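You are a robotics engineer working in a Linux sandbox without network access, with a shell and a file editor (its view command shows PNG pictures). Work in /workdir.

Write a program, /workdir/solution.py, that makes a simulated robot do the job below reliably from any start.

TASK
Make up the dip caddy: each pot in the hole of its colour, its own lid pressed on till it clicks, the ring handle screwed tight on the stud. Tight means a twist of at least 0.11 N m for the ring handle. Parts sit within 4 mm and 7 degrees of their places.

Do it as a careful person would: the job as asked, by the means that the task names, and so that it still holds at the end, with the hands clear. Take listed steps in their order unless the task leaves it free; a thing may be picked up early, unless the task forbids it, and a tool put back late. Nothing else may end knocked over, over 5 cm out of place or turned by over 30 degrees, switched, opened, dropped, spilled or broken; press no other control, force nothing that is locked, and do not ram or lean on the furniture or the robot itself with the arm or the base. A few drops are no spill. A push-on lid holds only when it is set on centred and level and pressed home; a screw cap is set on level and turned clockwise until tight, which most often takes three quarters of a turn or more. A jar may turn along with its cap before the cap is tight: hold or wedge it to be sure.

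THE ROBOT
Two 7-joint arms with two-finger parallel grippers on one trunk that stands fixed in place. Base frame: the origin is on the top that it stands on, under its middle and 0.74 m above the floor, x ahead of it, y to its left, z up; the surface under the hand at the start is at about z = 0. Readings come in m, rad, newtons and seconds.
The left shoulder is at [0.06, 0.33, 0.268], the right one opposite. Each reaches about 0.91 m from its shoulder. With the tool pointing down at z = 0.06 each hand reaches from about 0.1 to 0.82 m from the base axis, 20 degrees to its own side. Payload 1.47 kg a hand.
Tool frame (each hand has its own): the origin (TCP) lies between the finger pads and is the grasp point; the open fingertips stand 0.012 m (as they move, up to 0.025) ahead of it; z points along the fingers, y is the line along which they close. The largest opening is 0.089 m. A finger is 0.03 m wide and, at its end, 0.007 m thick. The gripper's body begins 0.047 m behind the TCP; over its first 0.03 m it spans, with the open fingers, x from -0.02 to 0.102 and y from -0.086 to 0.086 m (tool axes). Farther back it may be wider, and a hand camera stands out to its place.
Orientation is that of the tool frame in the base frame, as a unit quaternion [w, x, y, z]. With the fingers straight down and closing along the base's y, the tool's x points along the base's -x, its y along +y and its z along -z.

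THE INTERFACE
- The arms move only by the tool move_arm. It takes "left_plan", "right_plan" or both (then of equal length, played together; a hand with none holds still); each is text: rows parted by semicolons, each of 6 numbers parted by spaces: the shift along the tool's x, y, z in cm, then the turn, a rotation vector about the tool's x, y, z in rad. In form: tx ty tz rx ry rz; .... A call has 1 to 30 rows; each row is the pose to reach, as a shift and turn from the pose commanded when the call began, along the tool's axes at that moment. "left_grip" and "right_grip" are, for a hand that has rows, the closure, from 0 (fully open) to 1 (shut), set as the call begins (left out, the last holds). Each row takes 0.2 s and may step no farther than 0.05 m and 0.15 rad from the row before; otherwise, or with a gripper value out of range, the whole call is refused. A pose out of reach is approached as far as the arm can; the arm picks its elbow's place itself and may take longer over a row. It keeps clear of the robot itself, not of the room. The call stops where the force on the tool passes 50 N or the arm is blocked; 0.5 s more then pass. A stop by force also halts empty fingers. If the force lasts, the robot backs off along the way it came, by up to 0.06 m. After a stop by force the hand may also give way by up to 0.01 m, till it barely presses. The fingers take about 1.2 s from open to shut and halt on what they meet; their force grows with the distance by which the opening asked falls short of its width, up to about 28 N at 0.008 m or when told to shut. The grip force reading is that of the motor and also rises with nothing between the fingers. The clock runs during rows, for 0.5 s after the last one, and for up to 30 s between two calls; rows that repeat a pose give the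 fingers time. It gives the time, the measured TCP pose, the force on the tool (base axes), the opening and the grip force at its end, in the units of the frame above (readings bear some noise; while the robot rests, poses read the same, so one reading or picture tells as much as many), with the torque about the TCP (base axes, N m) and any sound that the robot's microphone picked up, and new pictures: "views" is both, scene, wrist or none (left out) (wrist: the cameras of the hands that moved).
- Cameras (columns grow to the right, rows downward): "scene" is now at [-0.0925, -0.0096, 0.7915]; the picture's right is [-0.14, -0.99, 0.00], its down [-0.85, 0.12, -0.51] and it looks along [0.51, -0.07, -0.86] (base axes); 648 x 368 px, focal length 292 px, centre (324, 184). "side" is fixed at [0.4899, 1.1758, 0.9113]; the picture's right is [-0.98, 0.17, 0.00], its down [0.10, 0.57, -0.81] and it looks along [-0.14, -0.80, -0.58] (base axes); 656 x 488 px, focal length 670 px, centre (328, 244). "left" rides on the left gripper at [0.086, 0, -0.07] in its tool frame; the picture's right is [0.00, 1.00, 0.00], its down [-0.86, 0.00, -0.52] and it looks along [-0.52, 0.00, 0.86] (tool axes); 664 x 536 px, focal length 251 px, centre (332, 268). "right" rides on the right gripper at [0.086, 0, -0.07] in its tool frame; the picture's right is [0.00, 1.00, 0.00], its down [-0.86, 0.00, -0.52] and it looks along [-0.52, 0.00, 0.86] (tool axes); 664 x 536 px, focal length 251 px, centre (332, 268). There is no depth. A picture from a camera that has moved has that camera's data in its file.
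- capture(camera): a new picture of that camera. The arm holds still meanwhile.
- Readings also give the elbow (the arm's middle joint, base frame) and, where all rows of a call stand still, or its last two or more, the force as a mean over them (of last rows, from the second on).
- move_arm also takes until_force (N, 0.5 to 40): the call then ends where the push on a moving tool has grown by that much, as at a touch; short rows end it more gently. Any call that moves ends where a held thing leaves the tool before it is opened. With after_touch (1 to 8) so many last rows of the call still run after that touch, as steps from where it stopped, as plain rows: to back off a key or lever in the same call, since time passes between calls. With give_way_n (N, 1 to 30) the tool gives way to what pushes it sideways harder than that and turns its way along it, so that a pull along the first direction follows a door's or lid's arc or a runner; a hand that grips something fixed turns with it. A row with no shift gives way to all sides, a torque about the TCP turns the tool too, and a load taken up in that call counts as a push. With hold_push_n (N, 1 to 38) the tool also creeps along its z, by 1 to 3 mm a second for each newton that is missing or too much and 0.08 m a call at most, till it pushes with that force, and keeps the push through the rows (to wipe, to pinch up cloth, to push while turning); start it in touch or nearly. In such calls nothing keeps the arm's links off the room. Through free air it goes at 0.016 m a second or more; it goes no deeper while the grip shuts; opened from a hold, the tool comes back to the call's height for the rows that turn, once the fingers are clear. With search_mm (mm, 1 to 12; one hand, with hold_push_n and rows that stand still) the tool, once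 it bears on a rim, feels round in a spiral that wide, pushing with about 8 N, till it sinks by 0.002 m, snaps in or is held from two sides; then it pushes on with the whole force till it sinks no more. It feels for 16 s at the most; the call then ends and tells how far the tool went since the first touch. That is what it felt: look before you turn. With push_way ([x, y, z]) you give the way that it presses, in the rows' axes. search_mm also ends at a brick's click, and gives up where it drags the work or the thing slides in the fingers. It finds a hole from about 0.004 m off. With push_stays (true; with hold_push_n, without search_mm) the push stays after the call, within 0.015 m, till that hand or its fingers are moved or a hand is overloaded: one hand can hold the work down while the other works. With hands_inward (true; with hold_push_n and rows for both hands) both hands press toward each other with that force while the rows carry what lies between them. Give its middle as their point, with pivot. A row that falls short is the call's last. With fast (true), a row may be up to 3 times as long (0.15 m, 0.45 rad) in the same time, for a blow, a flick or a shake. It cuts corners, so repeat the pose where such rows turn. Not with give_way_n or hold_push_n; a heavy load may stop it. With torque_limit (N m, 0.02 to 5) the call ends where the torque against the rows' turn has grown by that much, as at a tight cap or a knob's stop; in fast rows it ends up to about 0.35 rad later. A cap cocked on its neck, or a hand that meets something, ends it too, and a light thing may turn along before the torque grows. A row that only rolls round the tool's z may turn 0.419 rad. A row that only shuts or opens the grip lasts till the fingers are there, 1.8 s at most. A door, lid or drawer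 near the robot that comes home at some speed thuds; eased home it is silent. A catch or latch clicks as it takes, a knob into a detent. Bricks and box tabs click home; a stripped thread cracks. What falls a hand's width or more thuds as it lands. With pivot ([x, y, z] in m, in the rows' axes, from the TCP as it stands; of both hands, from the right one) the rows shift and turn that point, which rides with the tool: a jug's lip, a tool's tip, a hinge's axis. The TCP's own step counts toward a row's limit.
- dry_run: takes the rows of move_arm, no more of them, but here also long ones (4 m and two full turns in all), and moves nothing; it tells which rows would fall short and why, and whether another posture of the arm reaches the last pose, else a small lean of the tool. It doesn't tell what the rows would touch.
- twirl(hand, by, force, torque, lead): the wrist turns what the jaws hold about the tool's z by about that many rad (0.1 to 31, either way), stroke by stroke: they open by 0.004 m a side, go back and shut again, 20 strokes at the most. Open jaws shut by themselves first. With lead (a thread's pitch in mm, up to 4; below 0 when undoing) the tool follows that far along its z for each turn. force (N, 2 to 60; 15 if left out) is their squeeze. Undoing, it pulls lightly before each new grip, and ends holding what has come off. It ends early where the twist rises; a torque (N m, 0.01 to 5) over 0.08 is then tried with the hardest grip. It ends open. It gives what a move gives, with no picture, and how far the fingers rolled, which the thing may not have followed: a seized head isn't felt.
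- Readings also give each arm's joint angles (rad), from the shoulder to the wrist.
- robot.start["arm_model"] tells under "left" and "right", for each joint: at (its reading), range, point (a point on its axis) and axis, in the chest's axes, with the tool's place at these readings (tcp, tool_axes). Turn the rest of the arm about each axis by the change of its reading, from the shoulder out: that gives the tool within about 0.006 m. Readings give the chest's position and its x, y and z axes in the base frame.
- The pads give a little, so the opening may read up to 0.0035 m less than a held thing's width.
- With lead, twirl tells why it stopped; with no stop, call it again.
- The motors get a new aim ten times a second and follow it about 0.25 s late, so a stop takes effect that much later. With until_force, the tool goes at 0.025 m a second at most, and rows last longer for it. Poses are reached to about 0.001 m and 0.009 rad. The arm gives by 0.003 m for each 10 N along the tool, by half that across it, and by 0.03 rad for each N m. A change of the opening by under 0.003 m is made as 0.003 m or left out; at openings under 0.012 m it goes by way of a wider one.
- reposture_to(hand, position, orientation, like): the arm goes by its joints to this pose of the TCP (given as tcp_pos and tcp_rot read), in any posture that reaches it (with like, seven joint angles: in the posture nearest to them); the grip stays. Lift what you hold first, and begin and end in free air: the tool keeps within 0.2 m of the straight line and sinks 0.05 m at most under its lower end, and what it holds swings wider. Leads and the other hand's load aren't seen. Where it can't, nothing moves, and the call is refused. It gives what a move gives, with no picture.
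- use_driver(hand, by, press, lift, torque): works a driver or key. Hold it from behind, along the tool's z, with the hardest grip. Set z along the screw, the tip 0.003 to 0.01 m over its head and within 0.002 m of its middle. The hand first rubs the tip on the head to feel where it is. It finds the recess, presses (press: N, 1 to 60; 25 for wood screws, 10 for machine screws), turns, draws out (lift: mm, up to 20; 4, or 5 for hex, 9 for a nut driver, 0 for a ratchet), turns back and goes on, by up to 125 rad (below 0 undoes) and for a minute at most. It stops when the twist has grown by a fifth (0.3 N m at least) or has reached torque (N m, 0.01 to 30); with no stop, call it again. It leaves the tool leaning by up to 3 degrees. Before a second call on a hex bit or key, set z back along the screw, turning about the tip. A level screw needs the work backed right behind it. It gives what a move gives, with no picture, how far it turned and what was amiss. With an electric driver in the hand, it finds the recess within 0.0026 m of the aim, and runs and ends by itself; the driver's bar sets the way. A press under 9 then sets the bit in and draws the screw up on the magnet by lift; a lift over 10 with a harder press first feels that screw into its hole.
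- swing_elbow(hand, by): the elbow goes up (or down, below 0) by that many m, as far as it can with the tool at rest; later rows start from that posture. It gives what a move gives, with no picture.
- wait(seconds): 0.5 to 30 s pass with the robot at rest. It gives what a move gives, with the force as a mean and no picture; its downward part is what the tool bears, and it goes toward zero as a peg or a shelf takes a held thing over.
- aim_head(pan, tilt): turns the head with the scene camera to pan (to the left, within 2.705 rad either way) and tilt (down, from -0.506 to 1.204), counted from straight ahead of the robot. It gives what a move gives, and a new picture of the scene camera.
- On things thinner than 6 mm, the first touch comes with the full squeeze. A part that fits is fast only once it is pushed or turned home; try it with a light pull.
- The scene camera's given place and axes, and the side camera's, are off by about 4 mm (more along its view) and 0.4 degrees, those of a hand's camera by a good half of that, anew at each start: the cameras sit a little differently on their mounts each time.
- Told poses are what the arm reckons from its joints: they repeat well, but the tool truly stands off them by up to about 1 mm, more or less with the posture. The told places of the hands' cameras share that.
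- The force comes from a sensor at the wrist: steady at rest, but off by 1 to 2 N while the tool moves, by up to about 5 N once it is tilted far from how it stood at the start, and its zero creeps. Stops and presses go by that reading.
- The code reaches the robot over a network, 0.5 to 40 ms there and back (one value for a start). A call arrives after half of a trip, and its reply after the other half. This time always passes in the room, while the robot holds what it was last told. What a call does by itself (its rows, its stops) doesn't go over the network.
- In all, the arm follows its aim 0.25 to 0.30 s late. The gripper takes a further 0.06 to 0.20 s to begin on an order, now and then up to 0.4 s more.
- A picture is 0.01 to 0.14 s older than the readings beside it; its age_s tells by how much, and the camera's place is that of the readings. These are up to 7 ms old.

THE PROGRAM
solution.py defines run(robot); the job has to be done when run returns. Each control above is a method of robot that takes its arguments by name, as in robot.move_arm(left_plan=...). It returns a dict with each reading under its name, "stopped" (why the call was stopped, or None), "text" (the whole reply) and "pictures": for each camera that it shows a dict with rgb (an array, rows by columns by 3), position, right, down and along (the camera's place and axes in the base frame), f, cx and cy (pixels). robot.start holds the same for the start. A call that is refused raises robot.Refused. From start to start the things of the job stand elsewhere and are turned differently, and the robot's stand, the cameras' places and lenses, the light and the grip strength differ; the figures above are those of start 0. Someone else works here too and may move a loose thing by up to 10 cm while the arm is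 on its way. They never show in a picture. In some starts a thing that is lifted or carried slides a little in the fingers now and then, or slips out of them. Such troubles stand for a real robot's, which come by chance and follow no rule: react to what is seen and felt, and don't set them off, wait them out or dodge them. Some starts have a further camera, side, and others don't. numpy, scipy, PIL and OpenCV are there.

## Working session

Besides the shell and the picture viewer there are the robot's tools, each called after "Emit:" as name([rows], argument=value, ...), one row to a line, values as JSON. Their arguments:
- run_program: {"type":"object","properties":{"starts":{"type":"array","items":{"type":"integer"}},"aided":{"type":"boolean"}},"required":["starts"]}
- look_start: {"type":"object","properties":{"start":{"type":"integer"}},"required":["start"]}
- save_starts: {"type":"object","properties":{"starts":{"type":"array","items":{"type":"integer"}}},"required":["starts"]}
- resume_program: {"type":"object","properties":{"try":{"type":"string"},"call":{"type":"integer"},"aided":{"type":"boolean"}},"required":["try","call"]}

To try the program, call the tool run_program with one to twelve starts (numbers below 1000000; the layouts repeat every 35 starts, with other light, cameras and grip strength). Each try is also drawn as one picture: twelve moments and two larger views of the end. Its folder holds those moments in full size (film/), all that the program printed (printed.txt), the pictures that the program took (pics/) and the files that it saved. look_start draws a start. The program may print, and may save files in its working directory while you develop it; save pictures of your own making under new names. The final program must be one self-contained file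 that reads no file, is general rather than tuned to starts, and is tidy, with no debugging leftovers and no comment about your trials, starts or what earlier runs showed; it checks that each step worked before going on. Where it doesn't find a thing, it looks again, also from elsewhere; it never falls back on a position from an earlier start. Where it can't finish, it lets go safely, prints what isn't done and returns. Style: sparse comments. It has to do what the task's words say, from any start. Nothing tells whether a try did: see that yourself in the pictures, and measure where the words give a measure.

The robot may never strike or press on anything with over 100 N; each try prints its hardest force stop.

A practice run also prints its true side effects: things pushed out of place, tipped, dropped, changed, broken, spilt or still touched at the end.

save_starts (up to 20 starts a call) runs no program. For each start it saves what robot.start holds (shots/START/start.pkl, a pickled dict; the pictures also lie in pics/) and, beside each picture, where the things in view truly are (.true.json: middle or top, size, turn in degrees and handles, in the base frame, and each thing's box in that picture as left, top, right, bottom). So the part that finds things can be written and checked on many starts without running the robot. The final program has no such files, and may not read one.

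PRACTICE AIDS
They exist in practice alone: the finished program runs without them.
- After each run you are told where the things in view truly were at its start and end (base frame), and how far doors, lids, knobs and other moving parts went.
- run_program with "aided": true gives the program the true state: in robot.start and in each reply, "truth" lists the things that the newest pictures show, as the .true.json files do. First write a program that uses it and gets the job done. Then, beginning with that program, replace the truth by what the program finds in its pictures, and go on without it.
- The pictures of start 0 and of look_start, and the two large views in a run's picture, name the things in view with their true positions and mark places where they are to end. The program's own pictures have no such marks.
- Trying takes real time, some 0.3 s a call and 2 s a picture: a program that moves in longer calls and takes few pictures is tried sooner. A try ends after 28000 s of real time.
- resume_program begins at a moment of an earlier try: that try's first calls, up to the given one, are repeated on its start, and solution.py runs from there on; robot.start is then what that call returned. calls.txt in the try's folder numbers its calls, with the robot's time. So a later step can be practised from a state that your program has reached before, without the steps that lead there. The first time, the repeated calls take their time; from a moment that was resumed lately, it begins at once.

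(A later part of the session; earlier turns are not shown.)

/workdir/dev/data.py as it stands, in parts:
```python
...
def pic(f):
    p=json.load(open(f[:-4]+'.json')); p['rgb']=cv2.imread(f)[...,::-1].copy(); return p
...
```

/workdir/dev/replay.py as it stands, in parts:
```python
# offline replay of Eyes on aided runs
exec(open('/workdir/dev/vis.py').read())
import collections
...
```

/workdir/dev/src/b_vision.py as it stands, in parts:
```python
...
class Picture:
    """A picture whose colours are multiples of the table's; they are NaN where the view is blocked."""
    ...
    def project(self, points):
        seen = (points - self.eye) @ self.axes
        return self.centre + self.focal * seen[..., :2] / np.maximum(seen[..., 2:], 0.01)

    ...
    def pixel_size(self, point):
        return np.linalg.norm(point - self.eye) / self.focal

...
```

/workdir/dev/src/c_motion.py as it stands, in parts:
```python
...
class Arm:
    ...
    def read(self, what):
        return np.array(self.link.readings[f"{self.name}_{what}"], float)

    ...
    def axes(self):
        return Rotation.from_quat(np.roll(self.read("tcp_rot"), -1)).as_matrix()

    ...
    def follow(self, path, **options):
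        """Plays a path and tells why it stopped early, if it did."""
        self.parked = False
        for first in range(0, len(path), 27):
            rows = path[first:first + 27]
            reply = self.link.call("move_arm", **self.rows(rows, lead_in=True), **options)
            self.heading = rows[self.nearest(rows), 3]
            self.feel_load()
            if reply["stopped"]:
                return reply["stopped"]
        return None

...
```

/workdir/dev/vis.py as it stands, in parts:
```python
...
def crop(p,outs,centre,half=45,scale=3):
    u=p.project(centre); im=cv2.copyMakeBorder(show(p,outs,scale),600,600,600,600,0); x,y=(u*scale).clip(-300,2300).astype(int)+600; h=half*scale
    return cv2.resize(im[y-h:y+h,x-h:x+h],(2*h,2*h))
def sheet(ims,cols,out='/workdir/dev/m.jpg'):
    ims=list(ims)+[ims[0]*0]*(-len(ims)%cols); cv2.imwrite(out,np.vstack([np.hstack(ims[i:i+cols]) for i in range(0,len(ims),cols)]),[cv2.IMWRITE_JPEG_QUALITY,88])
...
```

Emit:
run_program(starts=[1000,1001,1002,1003,1004,1005,1006,1007,1008,1009,1010,1011])

```text
start 1000: the program ran to its end; ended at 619 s after 396 calls; force stops 0; side effects: none; picture: runs/038_start1000/film.png
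truly, at the start (base frame, m): black dip caddy middle [0.29, -0.05, 0.019], turned -90.0 degrees; garlic dip pot middle [0.244, 0.28, 0.02], turned 66.0 degrees; hot dip pot middle [0.501, 0.253, 0.02], turned 51.0 degrees; herb dip pot middle [0.44, 0.03, 0.02], turned 77.0 degrees; almond dip pot middle [0.389, 0.137, 0.02], turned 178.0 degrees; gravy dip pot middle [0.109, 0.189, 0.02], turned -98.0 degrees; mustard dip pot middle [0.186, 0.132, 0.02], turned -30.0 degrees; white dip lid middle [0.164, -0.362, 0.005], turned -129.0 degrees; red dip lid middle [0.51, -0.339, 0.005], turned 80.0 degrees; green dip lid middle [0.284, -0.267, 0.005], turned -17.0 degrees; orange dip lid middle [0.506, -0.448, 0.005], turned 63.0 degrees; brown dip lid middle [0.428, -0.213, 0.005], turned -89.0 degrees; yellow dip lid middle [0.214, -0.471, 0.005], turned -108.0 degrees; ring handle middle [0.402, -0.351, 0.01], turned -13.0 degrees; leaflet middle [0.596, -0.01, 0.133], turned -91.0 degrees
truly, at the end (base frame, m): black dip caddy middle [0.29, -0.05, 0.019], turned -90.0 degrees; garlic dip pot middle [0.334, 0.029, 0.026], turned 26.0 degrees; hot dip pot middle [0.335, -0.05, 0.026], turned 91.0 degrees; herb dip pot middle [0.334, -0.13, 0.026], turned 78.0 degrees; almond dip pot middle [0.247, 0.03, 0.026], turned 159.0 degrees; gravy dip pot middle [0.245, -0.05, 0.026], turned -79.0 degrees; mustard dip pot middle [0.246, -0.13, 0.026], turned -30.0 degrees; white dip lid middle [0.334, 0.029, 0.044], turned -69.0 degrees; red dip lid middle [0.335, -0.05, 0.044], turned 120.0 degrees; green dip lid middle [0.334, -0.13, 0.044], turned 23.0 degrees; orange dip lid middle [0.247, 0.03, 0.044], turned 143.0 degrees; brown dip lid middle [0.245, -0.05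, 0.044], turned -30.0 degrees; yellow dip lid middle [0.246, -0.13, 0.044], turned -8.0 degrees; ring handle middle [0.29, -0.05, 0.088], turned -90.0 degrees
The caddy is made up.

start 1001: the program ran to its end; ended at 701 s after 429 calls; force stops 0; side effects: none; picture: runs/038_start1001/film.png
truly, at the start (base frame, m): black dip caddy middle [0.317, 0.16, 0.019], turned -93.0 degrees; garlic dip pot middle [0.121, 0.165, 0.02], turned -154.0 degrees; hot dip pot middle [0.363, 0.352, 0.02], turned -155.0 degrees; herb dip pot middle [0.446, 0.445, 0.02], turned 110.0 degrees; almond dip pot middle [0.373, 0.564, 0.02], turned -91.0 degrees; white dip lid middle [0.56, -0.299, 0.005], turned 174.0 degrees; red dip lid middle [0.166, -0.078, 0.005], turned -45.0 degrees; green dip lid middle [0.354, -0.255, 0.005], turned 125.0 degrees; orange dip lid middle [0.368, -0.166, 0.005], turned -105.0 degrees; brown dip lid middle [0.379, -0.064, 0.005], turned -61.0 degrees; yellow dip lid middle [0.179, -0.183, 0.005], turned 72.0 degrees; ring handle middle [0.579, -0.147, 0.01], turned 17.0 degrees; leaflet middle [0.549, 0.163, 0.133], turned -90.0 degrees
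truly, at the end (base frame, m): black dip caddy middle [0.317, 0.16, 0.019], turned -93.0 degrees; garlic dip pot middle [0.367, 0.237, 0.026], turned -94.0 degrees; almond dip pot middle [0.279, 0.242, 0.026], turned -152.0 degrees; white dip lid middle [0.367, 0.237, 0.044], turned -167.0 degrees; red dip lid middle [0.36, 0.156, 0.044], turned -57.0 degrees; green dip lid middle [0.358, 0.077, 0.044], turned 165.0 degrees; orange dip lid middle [0.279, 0.242, 0.044], turned -86.0 degrees; brown dip lid middle [0.273, 0.162, 0.044], turned -60.0 degrees; yellow dip lid middle [0.269, 0.083, 0.044], turned 91.0 degrees; ring handle middle [0.317, 0.16, 0.088], turned -93.0 degrees
The caddy is made up.

start 1002: the program ran to its end; ended at 731 s after 461 calls; force stops 0; side effects: none; picture: runs/038_start1002/film.png
truly, at the start (base frame, m): black dip caddy middle [0.202, 0.114, 0.019], turned 7.0 degrees; garlic dip pot middle [0.53, 0.489, 0.02], turned -130.0 degrees; hot dip pot middle [0.187, 0.291, 0.02], turned 142.0 degrees; herb dip pot middle [0.238, 0.4, 0.02], turned -129.0 degrees; almond dip pot middle [0.349, 0.486, 0.02], turned -102.0 degrees; gravy dip pot middle [0.398, 0.203, 0.02], turned 6.0 degrees; mustard dip pot middle [0.078, 0.472, 0.02], turned -98.0 degrees; white dip lid middle [0.106, -0.072, 0.005], turned 70.0 degrees; red dip lid middle [0.463, -0.12, 0.005], turned -36.0 degrees; green dip lid middle [0.32, -0.189, 0.005], turned -38.0 degrees; orange dip lid middle [0.502, -0.249, 0.005], turned -12.0 degrees; brown dip lid middle [0.202, -0.084, 0.005], turned -110.0 degrees; yellow dip lid middle [0.138, -0.218, 0.005], turned 23.0 degrees; ring handle middle [0.293, -0.062, 0.01], turned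 157.0 degrees; leaflet middle [0.56, 0.155, 0.133], turned -93.0 degrees
truly, at the end (base frame, m): black dip caddy middle [0.202, 0.114, 0.019], turned 7.0 degrees; garlic dip pot middle [0.117, 0.148, 0.026], turned 150.0 degrees; hot dip pot middle [0.196, 0.159, 0.026], turned 102.0 degrees; herb dip pot middle [0.274, 0.168, 0.026], turned 171.0 degrees; almond dip pot middle [0.129, 0.06, 0.026], turned 138.0 degrees; mustard dip pot middle [0.286, 0.079, 0.026], turned 121.0 degrees; white dip lid middle [0.117, 0.148, 0.044], turned 50.0 degrees; red dip lid middle [0.196, 0.159, 0.044], turned 3.0 degrees; green dip lid middle [0.274, 0.168, 0.044], turned -18.0 degrees; orange dip lid middle [0.129, 0.06, 0.044], turned 48.0 degrees; brown dip lid middle [0.208, 0.069, 0.044], turned -70.0 degrees; yellow dip lid middle [0.286, 0.079, 0.044], turned 3.0 degrees; ring handle middle [0.202, 0.114, 0.088], turned 7.0 degrees
172 s: the fingers did not shut on the green pot
175 s: the green pot is not below the hand
The caddy is made up.

start 1003: the program ran to its end; ended at 620 s after 396 calls; force stops 0; side effects: none; picture: runs/038_start1003/film.png
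truly, at the start (base frame, m): black dip caddy middle [0.32, -0.143, 0.019], turned 0.0 degrees; garlic dip pot middle [0.253, 0.065, 0.02], turned -40.0 degrees; hot dip pot middle [0.421, 0.195, 0.02], turned -56.0 degrees; herb dip pot middle [0.26, 0.262, 0.02], turned -76.0 degrees; almond dip pot middle [0.375, 0.076, 0.02], turned -13.0 degrees; gravy dip pot middle [0.09, -0.06, 0.02], turned 96.0 degrees; mustard dip pot middle [0.107, 0.093, 0.02], turned -158.0 degrees; white dip lid middle [0.446, -0.287, 0.005], turned -90.0 degrees; red dip lid middle [0.086, -0.44, 0.005], turned 12.0 degrees; green dip lid middle [0.316, -0.303, 0.005], turned 135.0 degrees; orange dip lid middle [0.249, -0.465, 0.005], turned 156.0 degrees; brown dip lid middle [0.425, -0.499, 0.005], turned -113.0 degrees; yellow dip lid middle [0.321, -0.667, 0.005], turned -161.0 degrees; ring handle middle [0.404, -0.398, 0.01], turned 77.0 degrees; leaflet middle [0.592, -0.132, 0.133], turned -92.0 degrees
truly, at the end (base frame, m): black dip caddy middle [0.32, -0.143, 0.019], turned 0.0 degrees; garlic dip pot middle [0.241, -0.099, 0.026], turned -40.0 degrees; hot dip pot middle [0.32, -0.098, 0.026], turned -96.0 degrees; herb dip pot middle [0.399, -0.099, 0.026], turned -116.0 degrees; almond dip pot middle [0.241, -0.187, 0.026], turned -33.0 degrees; gravy dip pot middle [0.32, -0.189, 0.026], turned 115.0 degrees; mustard dip pot middle [0.399, -0.187, 0.026], turned 142.0 degrees; white dip lid middle [0.241, -0.099, 0.044], turned 170.0 degrees; red dip lid middle [0.32, -0.098, 0.044], turned 111.0 degrees; green dip lid middle [0.399, -0.099, 0.044], turned 175.0 degrees; orange dip lid middle [0.241, -0.187, 0.044], turned -124.0 degrees; brown dip lid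 middle [0.32, -0.189, 0.044], turned -33.0 degrees; yellow dip lid middle [0.399, -0.187, 0.044], turned -81.0 degrees; ring handle middle [0.32, -0.143, 0.088], turned 0.0 degrees
The caddy is made up.

start 1004: the program ran to its end; ended at 642 s after 411 calls; force stops 0; side effects: none; picture: runs/038_start1004/film.png
truly, at the start (base frame, m): black dip caddy middle [0.29, -0.25, 0.019], turned -90.0 degrees; garlic dip pot middle [0.238, 0.089, 0.02], turned 63.0 degrees; hot dip pot middle [0.508, 0.046, 0.02], turned 22.0 degrees; herb dip pot middle [0.413, 0.066, 0.02], turned -3.0 degrees; almond dip pot middle [0.297, -0.025, 0.02], turned -139.0 degrees; gravy dip pot middle [0.391, 0.138, 0.02], turned 89.0 degrees; mustard dip pot middle [0.14, -0.063, 0.02], turned -100.0 degrees; white dip lid middle [0.409, -0.051, 0.005], turned 124.0 degrees; red dip lid middle [0.241, -0.757, 0.005], turned 2.0 degrees; green dip lid middle [0.082, -0.52, 0.005], turned -70.0 degrees; orange dip lid middle [0.417, -0.478, 0.005], turned -35.0 degrees; brown dip lid middle [0.218, -0.51, 0.005], turned 31.0 degrees; yellow dip lid middle [0.323, -0.477, 0.005], turned -106.0 degrees; ring handle middle [0.167, -0.634, 0.01], turned -98.0 degrees; leaflet middle [0.593, -0.222, 0.133], turned -89.0 degrees
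truly, at the end (base frame, m): black dip caddy middle [0.29, -0.25, 0.019], turned -90.0 degrees; garlic dip pot middle [0.333, -0.172, 0.026], turned 64.0 degrees; hot dip pot middle [0.335, -0.251, 0.026], turned -57.0 degrees; herb dip pot middle [0.335, -0.33, 0.026], turned -63.0 degrees; almond dip pot middle [0.246, -0.171, 0.026], turned -139.0 degrees; gravy dip pot middle [0.245, -0.25, 0.026], turned 57.0 degrees; mustard dip pot middle [0.246, -0.331, 0.026], turned -159.0 degrees; white dip lid middle [0.333, -0.172, 0.044], turned 125.0 degrees; red dip lid middle [0.335, -0.251, 0.044], turned 102.0 degrees; green dip lid middle [0.335, -0.33, 0.044], turned 9.0 degrees; orange dip lid middle [0.246, -0.171, 0.044], turned 25.0 degrees; brown dip lid middle [0.245, -0.25, 0.044], turned 119.0 degrees; yellow dip lid middle [0.246, -0.331, 0.044], turned -67.0 degrees; ring handle middle [0.29, -0.25, 0.088], turned -90.0 degrees
105 s: the fingers did not shut on the white pot
108 s: the white pot is not where it was
The caddy is made up.

start 1005: the program ran to its end; ended at 692 s after 601 calls; force stops 0; side effects: none; picture: runs/038_start1005/film.png
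truly, at the start (base frame, m): black dip caddy middle [0.329, -0.045, 0.019], turned -89.0 degrees; garlic dip pot middle [0.37, 0.195, 0.02], turned 64.0 degrees; hot dip pot middle [0.138, -0.023, 0.02], turned -52.0 degrees; herb dip pot middle [0.105, 0.202, 0.02], turned -114.0 degrees; almond dip pot middle [0.187, 0.275, 0.02], turned 71.0 degrees; gravy dip pot middle [0.159, 0.12, 0.02], turned -8.0 degrees; mustard dip pot middle [0.335, 0.336, 0.02], turned 72.0 degrees; white dip lid middle [0.303, -0.402, 0.005], turned 23.0 degrees; red dip lid middle [0.509, -0.386, 0.005], turned 11.0 degrees; green dip lid middle [0.145, -0.249, 0.005], turned 105.0 degrees; orange dip lid middle [0.414, -0.557, 0.005], turned 94.0 degrees; brown dip lid middle [0.328, -0.263, 0.005], turned -168.0 degrees; yellow dip lid middle [0.201, -0.39, 0.005], turned 65.0 degrees; ring handle middle [0.362, -0.419, 0.011], turned -54.0 degrees; leaflet middle [0.597, -0.09, 0.133], turned -92.0 degrees
truly, at the end (base frame, m): black dip caddy middle [0.33, -0.045, 0.019], turned -90.0 degrees; garlic dip pot middle [0.372, 0.035, 0.026], turned 44.0 degrees; hot dip pot middle [0.374, -0.045, 0.026], turned -72.0 degrees; herb dip pot middle [0.375, -0.124, 0.026], turned -173.0 degrees; almond dip pot middle [0.286, 0.036, 0.026], turned 11.0 degrees; gravy dip pot middle [0.284, -0.047, 0.026], turned -30.0 degrees; mustard dip pot middle [0.287, -0.126, 0.026], turned 11.0 degrees; white dip lid middle [0.372, 0.035, 0.044], turned 103.0 degrees; red dip lid middle [0.374, -0.045, 0.044], turned 132.0 degrees; green dip lid middle [0.375, -0.124, 0.044], turned 105.0 degrees; orange dip lid middle [0.286, 0.036, 0.044], turned 174.0 degrees; brown dip lid middle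 [0.284, -0.047, 0.044], turned -152.0 degrees; yellow dip lid middle [0.287, -0.126, 0.044], turned 145.0 degrees; ring handle middle [0.33, -0.045, 0.088], turned -89.0 degrees
348 s: the fingers did not shut on the red lid
351 s: the red lid is not where it was
The caddy is made up.

start 1006: the program ran to its end; ended at 647 s after 440 calls; force stops 0; side effects: none; picture: runs/038_start1006/film.png
truly, at the start (base frame, m): black dip caddy middle [0.242, -0.036, 0.019], turned 92.0 degrees; garlic dip pot middle [0.462, 0.308, 0.02], turned -145.0 degrees; hot dip pot middle [0.406, -0.073, 0.02], turned -175.0 degrees; herb dip pot middle [0.279, 0.253, 0.02], turned -178.0 degrees; almond dip pot middle [0.264, 0.177, 0.02], turned 121.0 degrees; gravy dip pot middle [0.186, 0.26, 0.02], turned 72.0 degrees; mustard dip pot middle [0.423, 0.05, 0.02], turned 39.0 degrees; white dip lid middle [0.405, -0.209, 0.005], turned 133.0 degrees; red dip lid middle [0.217, -0.515, 0.005], turned -96.0 degrees; green dip lid middle [0.484, -0.331, 0.005], turned -110.0 degrees; orange dip lid middle [0.301, -0.28, 0.005], turned -20.0 degrees; brown dip lid middle [0.573, -0.413, 0.005], turned 71.0 degrees; yellow dip lid middle [0.19, -0.252, 0.005], turned -111.0 degrees; ring handle middle [0.183, -0.406, 0.01], turned -101.0 degrees; leaflet middle [0.589, -0.022, 0.133], turned -88.0 degrees
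truly, at the end (base frame, m): black dip caddy middle [0.242, -0.036, 0.019], turned 92.0 degrees; garlic dip pot middle [0.201, -0.118, 0.026], turned 135.0 degrees; hot dip pot middle [0.198, -0.04, 0.026], turned 144.0 degrees; herb dip pot middle [0.196, 0.042, 0.026], turned 163.0 degrees; almond dip pot middle [0.29, -0.114, 0.026], turned 102.0 degrees; gravy dip pot middle [0.287, -0.034, 0.026], turned 71.0 degrees; mustard dip pot middle [0.283, 0.044, 0.026], turned 39.0 degrees; white dip lid middle [0.201, -0.118, 0.044], turned 173.0 degrees; red dip lid middle [0.198, -0.04, 0.044], turned 4.0 degrees; green dip lid middle [0.196, 0.042, 0.044], turned -30.0 degrees; orange dip lid middle [0.29, -0.114, 0.044], turned 0.0 degrees; brown dip lid middle [0.287, -0.034, 0.044], turned 130.0 degrees; yellow dip lid middle [0.283, 0.044, 0.044], turned -71.0 degrees; ring handle middle [0.242, -0.036, 0.088], turned 92.0 degrees
133 s: the fingers did not get round the red pot
136 s: the red pot is not where it was
The caddy is made up.

start 1007: the program ran to its end; ended at 683 s after 462 calls; force stops 0; side effects: none; picture: runs/038_start1007/film.png
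truly, at the start (base frame, m): black dip caddy middle [0.268, 0.155, 0.019], turned 176.0 degrees; garlic dip pot middle [0.313, 0.423, 0.02], turned -58.0 degrees; hot dip pot middle [0.222, 0.579, 0.02], turned -71.0 degrees; almond dip pot middle [0.351, 0.527, 0.02], turned -36.0 degrees; gravy dip pot middle [0.349, 0.329, 0.02], turned 59.0 degrees; mustard dip pot middle [0.399, 0.417, 0.02], turned 84.0 degrees; white dip lid middle [0.541, -0.113, 0.005], turned 176.0 degrees; red dip lid middle [0.551, -0.248, 0.005], turned 117.0 degrees; green dip lid middle [0.252, -0.075, 0.005], turned 114.0 degrees; orange dip lid middle [0.357, -0.223, 0.005], turned -46.0 degrees; brown dip lid middle [0.195, -0.198, 0.005], turned 175.0 degrees; yellow dip lid middle [0.258, -0.333, 0.005], turned 19.0 degrees; ring handle middle [0.403, -0.107, 0.01], turned 128.0 degrees; leaflet middle [0.586, 0.164, 0.133], turned -90.0 degrees
truly, at the end (base frame, m): black dip caddy middle [0.268, 0.154, 0.019], turned 176.0 degrees; hot dip pot middle [0.265, 0.109, 0.026], turned -170.0 degrees; herb dip pot middle [0.186, 0.117, 0.026], turned -90.0 degrees; almond dip pot middle [0.351, 0.192, 0.026], turned -96.0 degrees; gravy dip pot middle [0.271, 0.199, 0.026], turned 19.0 degrees; mustard dip pot middle [0.19, 0.205, 0.026], turned 24.0 degrees; white dip lid middle [0.345, 0.104, 0.044], turned -61.0 degrees; red dip lid middle [0.265, 0.109, 0.044], turned 177.0 degrees; green dip lid middle [0.186, 0.117, 0.044], turned 134.0 degrees; orange dip lid middle [0.351, 0.192, 0.044], turned -7.0 degrees; brown dip lid middle [0.271, 0.199, 0.044], turned 176.0 degrees; yellow dip lid middle [0.19, 0.205, 0.044], turned 19.0 degrees; ring handle middle [0.268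, 0.154, 0.088], turned 176.0 degrees
The caddy is made up.

start 1008: the program ran to its end; ended at 768 s after 469 calls; force stops 0; side effects: none; picture: runs/038_start1008/film.png
truly, at the start (base frame, m): black dip caddy middle [0.29, 0.15, 0.019], turned -90.0 degrees; garlic dip pot middle [0.252, 0.511, 0.02], turned 171.0 degrees; hot dip pot middle [0.506, 0.479, 0.02], turned 60.0 degrees; herb dip pot middle [0.241, 0.361, 0.02], turned -76.0 degrees; almond dip pot middle [0.105, 0.431, 0.02], turned 104.0 degrees; gravy dip pot middle [0.365, 0.546, 0.02], turned 59.0 degrees; mustard dip pot middle [0.357, 0.451, 0.02], turned -22.0 degrees; white dip lid middle [0.17, -0.257, 0.005], turned 77.0 degrees; red dip lid middle [0.318, -0.121, 0.005], turned -98.0 degrees; green dip lid middle [0.128, 0.144, 0.005], turned 34.0 degrees; orange dip lid middle [0.441, -0.126, 0.005], turned 43.0 degrees; brown dip lid middle [0.336, -0.031, 0.005], turned -77.0 degrees; yellow dip lid middle [0.155, -0.05, 0.005], turned 143.0 degrees; ring handle middle [0.492, -0.265, 0.01], turned 43.0 degrees; leaflet middle [0.551, 0.162, 0.133], turned -97.0 degrees
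truly, at the end (base frame, m): black dip caddy middle [0.29, 0.15, 0.019], turned -90.0 degrees; garlic dip pot middle [0.333, 0.229, 0.026], turned 111.0 degrees; hot dip pot middle [0.336, 0.15, 0.026], turned 19.0 degrees; herb dip pot middle [0.335, 0.07, 0.026], turned -137.0 degrees; almond dip pot middle [0.245, 0.23, 0.026], turned 4.0 degrees; gravy dip pot middle [0.244, 0.148, 0.026], turned -21.0 degrees; mustard dip pot middle [0.247, 0.07, 0.026], turned -102.0 degrees; white dip lid middle [0.333, 0.229, 0.044], turned 158.0 degrees; red dip lid middle [0.336, 0.15, 0.044], turned -78.0 degrees; green dip lid middle [0.335, 0.07, 0.044], turned 54.0 degrees; orange dip lid middle [0.245, 0.23, 0.044], turned 63.0 degrees; brown dip lid middle [0.244, 0.148, 0.044], turned -58.0 degrees; yellow dip lid middle [0.247, 0.07, 0.044], turned 163.0 degrees; ring handle middle [0.29, 0.15, 0.088], turned -90.0 degrees
583 s: the ring handle does not go into its place
615 s: the ring handle is not where it was
The caddy is made up.

start 1009: the program ran to its end; ended at 678 s after 730 calls; force stops 0; side effects: none; picture: runs/038_start1009/film.png
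truly, at the start (base frame, m): black dip caddy middle [0.242, -0.028, 0.019], turned 91.0 degrees; garlic dip pot middle [0.036, 0.174, 0.02], turned 104.0 degrees; hot dip pot middle [0.119, 0.193, 0.02], turned -157.0 degrees; herb dip pot middle [0.346, 0.403, 0.02], turned -158.0 degrees; almond dip pot middle [0.32, 0.255, 0.02], turned -24.0 degrees; gravy dip pot middle [0.22, 0.217, 0.02], turned -173.0 degrees; mustard dip pot middle [0.513, 0.223, 0.02], turned 15.0 degrees; white dip lid middle [0.207, -0.446, 0.005], turned -62.0 degrees; red dip lid middle [0.3, -0.32, 0.005], turned -71.0 degrees; green dip lid middle [0.202, -0.342, 0.005], turned 142.0 degrees; orange dip lid middle [0.391, -0.338, 0.005], turned -38.0 degrees; brown dip lid middle [0.354, -0.219, 0.005], turned 34.0 degrees; yellow dip lid middle [0.015, -0.197, 0.005], turned -29.0 degrees; ring handle middle [0.394, -0.467, 0.01], turned 80.0 degrees; leaflet middle [0.539, -0.045, 0.133], turned -93.0 degrees
truly, at the end (base frame, m): black dip caddy middle [0.242, -0.028, 0.019], turned 91.0 degrees; garlic dip pot middle [0.2, -0.109, 0.026], turned 144.0 degrees; hot dip pot middle [0.197, -0.029, 0.026], turned -157.0 degrees; herb dip pot middle [0.197, 0.05, 0.026], turned 123.0 degrees; almond dip pot middle [0.287, -0.106, 0.026], turned -64.0 degrees; gravy dip pot middle [0.287, -0.027, 0.026], turned 167.0 degrees; mustard dip pot middle [0.284, 0.053, 0.026], turned -105.0 degrees; white dip lid middle [0.2, -0.109, 0.044], turned 38.0 degrees; red dip lid middle [0.197, -0.029, 0.044], turned -31.0 degrees; green dip lid middle [0.197, 0.05, 0.044], turned -138.0 degrees; orange dip lid middle [0.287, -0.106, 0.044], turned 2.0 degrees; brown dip lid middle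 [0.287, -0.027, 0.044], turned 34.0 degrees; yellow dip lid middle [0.015, -0.197, 0.005], turned -29.0 degrees; ring handle middle [0.242, -0.028, 0.088], turned -89.0 degrees
486 s: no hand can take the yellow lid
496 s: the right arm finds no way out to its side
496 s: the right arm finds no way out to its side
496 s: the right arm finds no way out to its side
496 s: the right arm finds no way out to its side
496 s: the right arm finds no way out to its side
Not done: the yellow lid

start 1010: the program ran to its end; ended at 1115 s after 805 calls; force stops 0; side effects: none; picture: runs/038_start1010/film.png
truly, at the start (base frame, m): black dip caddy middle [0.265, -0.169, 0.019], turned -95.0 degrees; garlic dip pot middle [0.206, 0.099, 0.02], turned -155.0 degrees; hot dip pot middle [0.103, 0.064, 0.02], turned -31.0 degrees; herb dip pot middle [0.457, 0.074, 0.02], turned -76.0 degrees; almond dip pot middle [0.179, 0.227, 0.02], turned 107.0 degrees; gravy dip pot middle [0.094, -0.025, 0.02], turned 62.0 degrees; mustard dip pot middle [0.295, 0.054, 0.02], turned -78.0 degrees; white dip lid middle [0.09, -0.537, 0.005], turned -14.0 degrees; red dip lid middle [0.236, -0.664, 0.005], turned -5.0 degrees; green dip lid middle [0.306, -0.522, 0.005], turned 103.0 degrees; orange dip lid middle [0.094, -0.425, 0.005], turned 156.0 degrees; brown dip lid middle [0.076, -0.225, 0.005], turned 119.0 degrees; yellow dip lid middle [0.279, -0.401, 0.005], turned -92.0 degrees; ring handle middle [0.463, -0.554, 0.01], turned -67.0 degrees; leaflet middle [0.508, -0.275, 0.133], turned -88.0 degrees
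truly, at the end (base frame, m): black dip caddy middle [0.265, -0.169, 0.019], turned -95.0 degrees; almond dip pot middle [0.169, 0.272, 0.022], turned 159.0 degrees; mustard dip pot middle [0.216, -0.244, 0.026], turned -139.0 degrees; white dip lid middle [0.317, -0.091, 0.044], turned 106.0 degrees; red dip lid middle [0.31, -0.173, 0.044], turned 96.0 degrees; green dip lid middle [0.303, -0.252, 0.044], turned -157.0 degrees; orange dip lid middle [0.094, -0.425, 0.005], turned 156.0 degrees; brown dip lid middle [0.22, -0.163, 0.044], turned 80.0 degrees; yellow dip lid middle [0.216, -0.244, 0.044], turned -52.0 degrees; ring handle middle [0.265, -0.169, 0.088], turned 85.0 degrees
143 s: the red pot slipped out of the fingers
266 s: the orange pot slipped out of the fingers
325 s: the orange pot is not below the hand
354 s: the orange pot is nowhere to be seen
403 s: the orange pot is nowhere to be seen
504 s: the orange pot is not below the hand
534 s: the orange pot is nowhere to be seen
578 s: the orange pot is nowhere to be seen
631 s: the orange pot is not below the hand
661 s: the orange pot is nowhere to be seen
707 s: the orange pot is nowhere to be seen
902 s: the ring handle slipped out of the fingers
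Not done: the orange pot, the orange lid

start 1011: the program ran to its end; ended at 647 s after 413 calls; force stops 0; side effects: none; picture: runs/038_start1011/film.png
truly, at the start (base frame, m): black dip caddy middle [0.227, 0.02, 0.019], turned 175.0 degrees; garlic dip pot middle [0.445, 0.379, 0.02], turned 70.0 degrees; hot dip pot middle [0.274, 0.222, 0.02], turned 20.0 degrees; herb dip pot middle [0.403, 0.235, 0.02], turned 174.0 degrees; almond dip pot middle [0.351, 0.449, 0.02], turned 75.0 degrees; gravy dip pot middle [0.298, 0.303, 0.02], turned 95.0 degrees; mustard dip pot middle [0.079, 0.214, 0.02], turned 70.0 degrees; white dip lid middle [0.423, 0.15, 0.005], turned -69.0 degrees; red dip lid middle [0.287, -0.275, 0.005], turned 66.0 degrees; green dip lid middle [0.113, -0.136, 0.005], turned -15.0 degrees; orange dip lid middle [0.025, -0.114, 0.005], turned 26.0 degrees; brown dip lid middle [0.398, -0.141, 0.005], turned -133.0 degrees; yellow dip lid middle [0.21, -0.16, 0.005], turned 169.0 degrees; ring handle middle [0.373, -0.323, 0.01], turned 176.0 degrees; leaflet middle [0.584, 0.028, 0.133], turned -91.0 degrees
truly, at the end (base frame, m): black dip caddy middle [0.227, 0.02, 0.019], turned 175.0 degrees; garlic dip pot middle [0.303, -0.031, 0.026], turned 9.0 degrees; hot dip pot middle [0.224, -0.024, 0.026], turned -19.0 degrees; herb dip pot middle [0.143, -0.015, 0.026], turned 134.0 degrees; almond dip pot middle [0.312, 0.057, 0.026], turned 15.0 degrees; gravy dip pot middle [0.231, 0.065, 0.026], turned 35.0 degrees; mustard dip pot middle [0.15, 0.072, 0.026], turned 70.0 degrees; white dip lid middle [0.303, -0.031, 0.044], turned -69.0 degrees; red dip lid middle [0.224, -0.024, 0.044],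 turned 106.0 degrees; green dip lid middle [0.143, -0.015, 0.044], turned -55.0 degrees; orange dip lid middle [0.312, 0.057, 0.044], turned 84.0 degrees; brown dip lid middle [0.231, 0.065, 0.044], turned -132.0 degrees; yellow dip lid middle [0.15, 0.072, 0.044], turned -171.0 degrees; ring handle middle [0.227, 0.02, 0.088], turned 175.0 degrees
376 s: the fingers did not shut on the orange lid
379 s: the orange lid is not where it was
The caddy is made up.
```

View /workdir/runs/038_start1009/film.png

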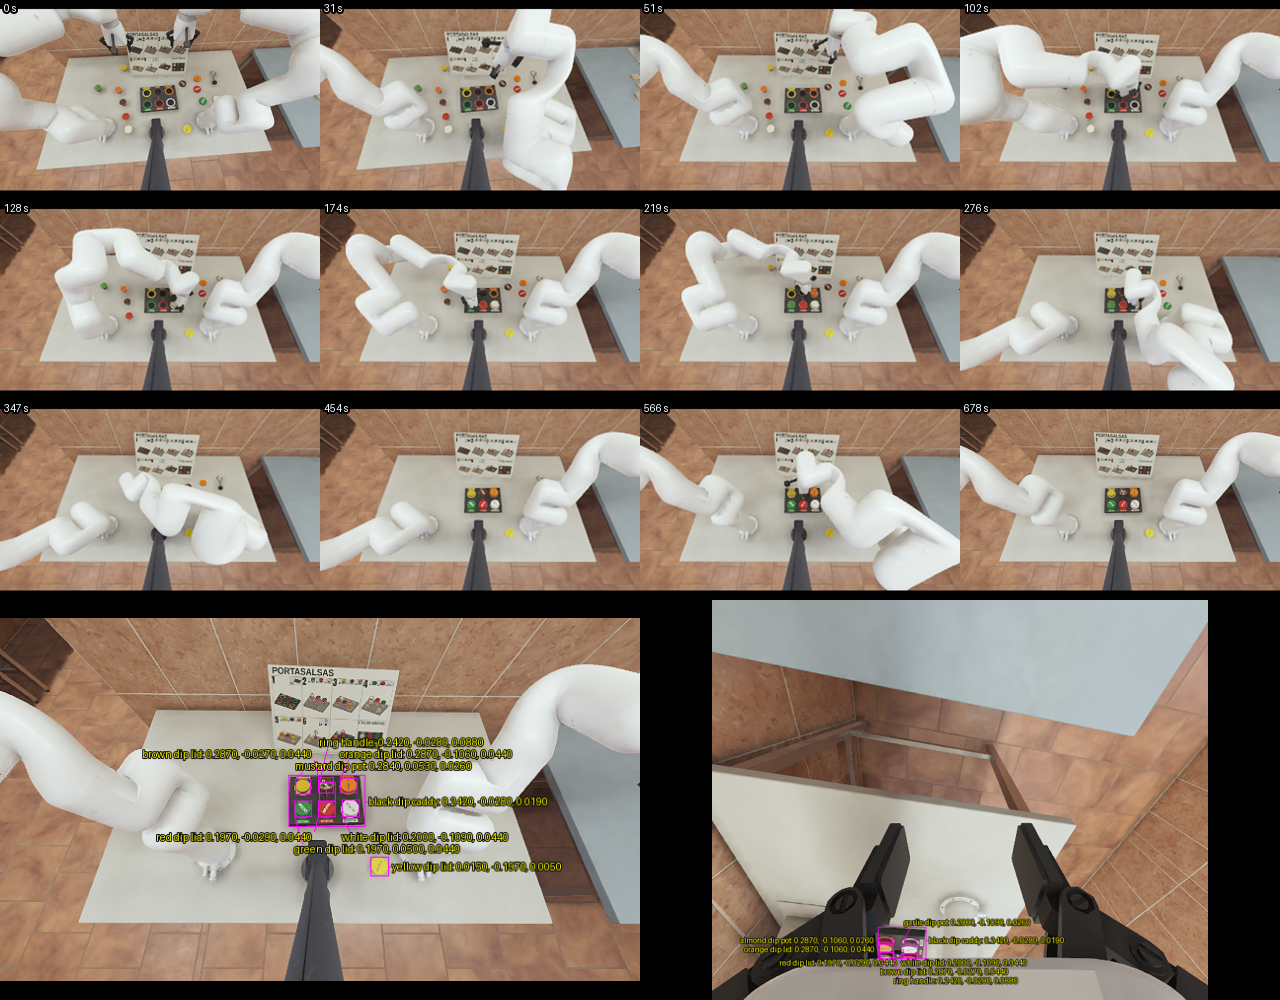

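```bash
cd /workdir && awk '$2>=455 && $2<=520 {printf "%s %s %s; ", $1,$2,$4}' runs/038_start1009/calls.txt | sed 's/dry_run/d/g; s/move_arm/M/g' | cut -c1-5000; ls runs/038_start1009 runs/038_start1009/pics | head -20; grep -n "yellow lid" runs/034_start134/log.txt | head; awk '$1>=625 && $1<=650' runs/034_start134/dry.txt | cut -c1-220 | head
```

```text
441 455.5 d; 442 455.6 d; 443 458.2 d; 444 459.1 d; 445 459.3 d; 446 464.9 d; 447 468.8 d; 448 471.4 d; 449 471.4 d; 450 471.4 d; 451 471.5 d; 452 471.6 d; 453 472.3 d; 454 473.0 d; 455 473.7 d; 456 474.4 d; 457 474.5 d; 458 476.1 M; 459 482.1 M; 460 483.0 M; 461 484.4 M; 462 485.8 M; 463 485.8 d; 464 485.9 d; 465 485.9 d; 466 485.9 d; 467 486.0 d; 468 486.0 d; 469 486.1 d; 470 486.1 d; 471 486.2 d; 472 486.2 d; 473 486.2 d; 474 486.3 d; 475 486.4 d; 476 486.4 d; 477 486.5 d; 478 486.6 d; 479 486.6 d; 480 486.7 d; 481 486.7 d; 482 486.7 d; 483 486.8 d; 484 486.9 d; 485 486.9 d; 486 487.0 d; 487 487.2 d; 488 487.2 d; 489 487.3 d; 490 487.4 d; 491 487.4 d; 492 487.4 d; 493 487.5 d; 494 487.6 d; 495 487.6 d; 496 487.7 d; 497 487.8 d; 498 487.9 d; 499 487.9 d; 500 487.9 d; 501 488.1 d; 502 488.2 d; 503 488.3 d; 504 488.4 d; 505 488.5 d; 506 488.6 d; 507 488.6 d; 508 488.8 d; 509 489.0 d; 510 489.2 d; 511 489.2 d; 512 489.3 d; 513 489.3 d; 514 489.4 d; 515 489.5 d; 516 489.5 d; 517 489.5 d; 518 489.6 d; 519 489.6 d; 520 489.7 d; 521 489.9 d; 522 490.1 d; 523 490.1 d; 524 490.5 d; 525 490.7 d; 526 490.8 d; 527 491.0 d; 528 491.1 d; 529 491.5 d; 530 491.7 d; 531 491.9 d; 532 492.4 d; 533 492.4 d; 534 492.4 d; 535 492.5 d; 536 492.5 d; 537 492.6 d; 538 492.6 d; 539 492.6 d; 540 492.7 d; 541 492.7 d; 542 492.8 d; 543 492.8 d; 544 495.8 reposture_to; 545 496.3 d; 546 496.3 d; 547 496.3 d; 548 496.4 d; 549 496.4 d; 550 496.4 d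; 551 496.5 d; 552 496.5 d; 553 496.6 d; 554 496.6 d; 555 496.6 d; 556 496.7 d; 557 497.2 d; 558 497.2 d; 559 497.3 d; 560 497.3 d; 561 497.4 d; 562 497.4 d; 563 497.4 d; 564 497.5 d; 565 497.5 d; 566 497.6 d; 567 497.6 d; 568 497.7 d; 569 497.7 d; 570 497.8 d; 571 497.8 d; 572 497.8 d; 573 497.9 d; 574 497.9 d; 575 498.0 d; 576 498.0 d; 577 498.1 d; 578 498.1 d; 579 498.1 d; 580 498.2 d; 581 498.7 d; 582 498.7 d; 583 498.8 d; 584 498.8 d; 585 498.9 d; 586 498.9 d; 587 498.9 d; 588 499.0 d; 589 499.0 d; 590 499.1 d; 591 499.1 d; 592 499.1 d; 593 499.6 d; 594 499.7 d; 595 499.7 d; 596 499.8 d; 597 499.8 d; 598 499.9 d; 599 499.9 d; 600 499.9 d; 601 500.0 d; 602 500.0 d; 603 500.1 d; 604 500.1 d; 605 500.2 d; 606 500.2 d; 607 500.2 d; 608 500.3 d; 609 500.3 d; 610 500.4 d; 611 500.4 d; 612 500.5 d; 613 500.5 d; 614 500.5 d; 615 500.6 d; 616 500.6 d; 617 501.0 d; 618 501.1 d; 619 501.1 d; 620 501.1 d; 621 501.2 d; 622 501.2 d; 623 501.3 d; 624 501.3 d; 625 501.4 d; 626 501.4 d; 627 501.4 d; 628 501.5 d; 629 501.6 d; 630 501.6 d; 631 501.8 d; 632 503.1 M; 633 509.7 M; 634 511.3 M; 635 511.3 capture; 636 516.5 M; 637 518.1 M; 638 519.3 M; 639 519.4 d; 
runs/038_start1009:
calls.txt
film
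film.png
pics
printed.txt
solution.py

runs/038_start1009/pics:
000_left.json
000_left.png
000_right.json
000_right.png
000_scene.json
000_scene.png
010_left.json
010_left.png
013_left.json
013_left.png
016_left.json
13:      the yellow lid [ 0.0159 -0.196  -0.    ] err [ 0.9  1.  -0. ] tilt 0
97:      the yellow lid [ 0.0163 -0.196  -0.    ] err [ 1.3  1.  -0. ] tilt 0
135:   find the yellow lid True [ 0.0154 -0.1967  0.    ] moved [-0.9 -0.7  0. ] err [0.4 0.3 0. ] tilt 0
136:642 took the yellow lid right r 0.14 twist -3 pitch -12 w 0.0557 dry 99 real 799
137:   load the yellow lid moved [ 1.   0.1 -0.5] err [0.7 0.3 0.7] tilt 0
141:   find the yellow lid True [0.2839 0.0535 0.041 ] moved [-0.3 -0.6  0. ] err [0.9 0.5 0. ] tilt 0
166:      the yellow lid [0.2837 0.0536 0.039 ] err [-1.3  0.6  0. ] tilt 0
182:      the yellow lid [0.2837 0.0536 0.039 ] err [-1.3  0.6  0. ] tilt 0
198:      the yellow lid [0.2837 0.0536 0.039 ] err [-1.3  0.6  0. ] tilt 0
214:      the yellow lid [0.2837 0.0536 0.039 ] err [-1.3  0.6  0. ] tilt 0
```

```bash
cd /workdir && awk '$4=="capture" && $2>=255 && $2<=330 {printf "%s@%s ", $1,$2}' runs/038_start1010/calls.txt; ls runs/038_start1010/pics/*.png | awk -F/ '{print $4}' | tr '\n' ' ' | cut -c1-1500
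```

```text
175@258.4 186@283.1 189@286.1 192@288.3 195@291.2 201@299.9 204@302.3 207@304.5 210@307.5 214@311.6 219@325.4 222@328.6 000_left.png 000_right.png 000_scene.png 008_left.png 012_left.png 015_left.png 018_left.png 025_right.png 028_right.png 031_right.png 035_right.png 038_scene.png 039_scene.png 044_right.png 047_right.png 051_right.png 059_left.png 063_left.png 066_left.png 072_left.png 079_left.png 084_left.png 095_right.png 111_left.png 114_left.png 117_left.png 121_left.png 126_right.png 130_right.png 133_right.png 136_right.png 139_scene.png 140_scene.png 147_right.png 154_right.png 159_right.png 163_right.png 170_right.png 174_right.png 200_right.png 212_left.png 215_left.png 219_left.png 222_left.png 228_right.png 231_right.png 235_right.png 238_right.png 241_scene.png 242_scene.png 247_left.png 251_left.png 254_left.png 257_left.png 260_left.png 265_right.png 269_right.png 272_right.png 275_right.png 278_scene.png 279_scene.png 283_left.png 287_left.png 290_left.png 293_left.png 298_right.png 301_right.png 305_right.png 308_right.png 311_scene.png 312_scene.png 317_left.png 324_left.png 328_left.png 341_left.png 360_left.png 364_left.png 367_left.png 370_left.png 373_left.png 376_left.png 383_right.png 386_right.png 389_right.png 392_right.png 395_scene.png 396_scene.png 404_left.png 407_left.png 410_left.png 413_left.png 416_left.png 422_right.png 425_right.png 428_right.png 431_right.png 434_scene.png 435_scene.png 439_left.png 442_left.png 445_left.png 448_left.png 454_right.png 457_right.png 460_right.png 463_right.png 466_scene.png 467_scene.png 471_left.png 474_left.png 477_left.
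```

View /workdir/runs/038_start1010/film.png

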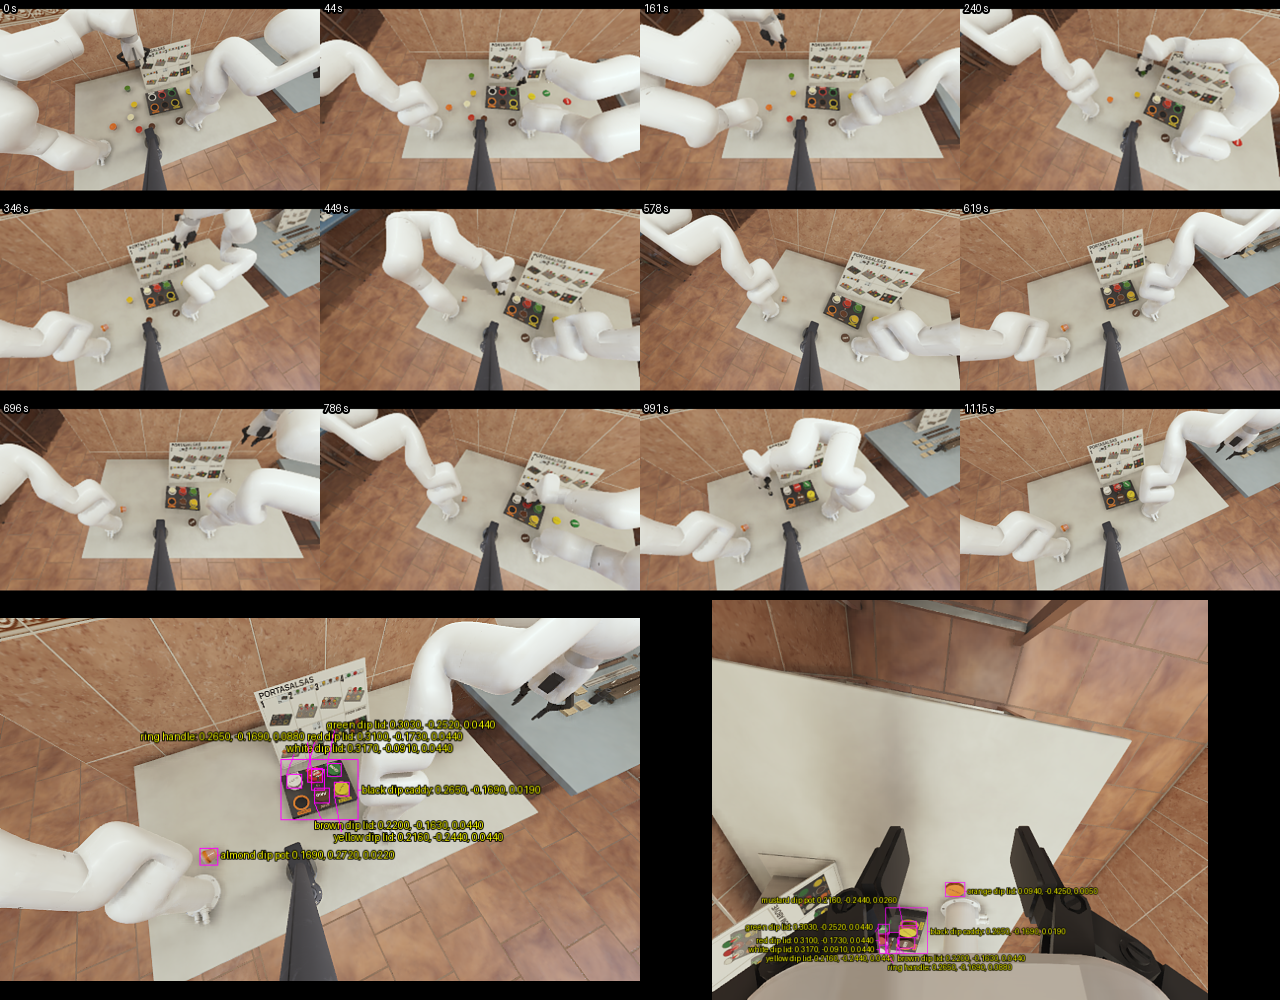

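```bash
cd /workdir && cat > /tmp/v1.py <<'E'
exec(open('/workdir/dev/vis.py').read())
ims=[]
for f in sorted(glob.glob('runs/038_start1010/pics/*.png')):
    n=int(os.path.basename(f)[:3])
    if n<212 or n>480: continue
    cam=os.path.basename(f)[4:-4]; p=Picture(cam,pic(f),np.zeros(6)); c=np.array([.169,.272,.022]); u=p.project(c)
    if 20<u[0]<640 and 20<u[1]<(350 if cam=='scene' else 400) and (c-p.eye)@p.axes[:,2]>0:
        half=int(.055/p.pixel_size(c)); im=cv2.resize(crop(p,[],c,half,3),(300,300),interpolation=cv2.INTER_CUBIC); cv2.putText(im,f"{n} {cam} {np.linalg.norm(c-p.eye):.2f}",(5,20),0,.6,(255,0,0),2); ims.append(im)
print(len(ims)); sheet(ims[:16],4)
E
python3 /tmp/v1.py
```

```text
45
```

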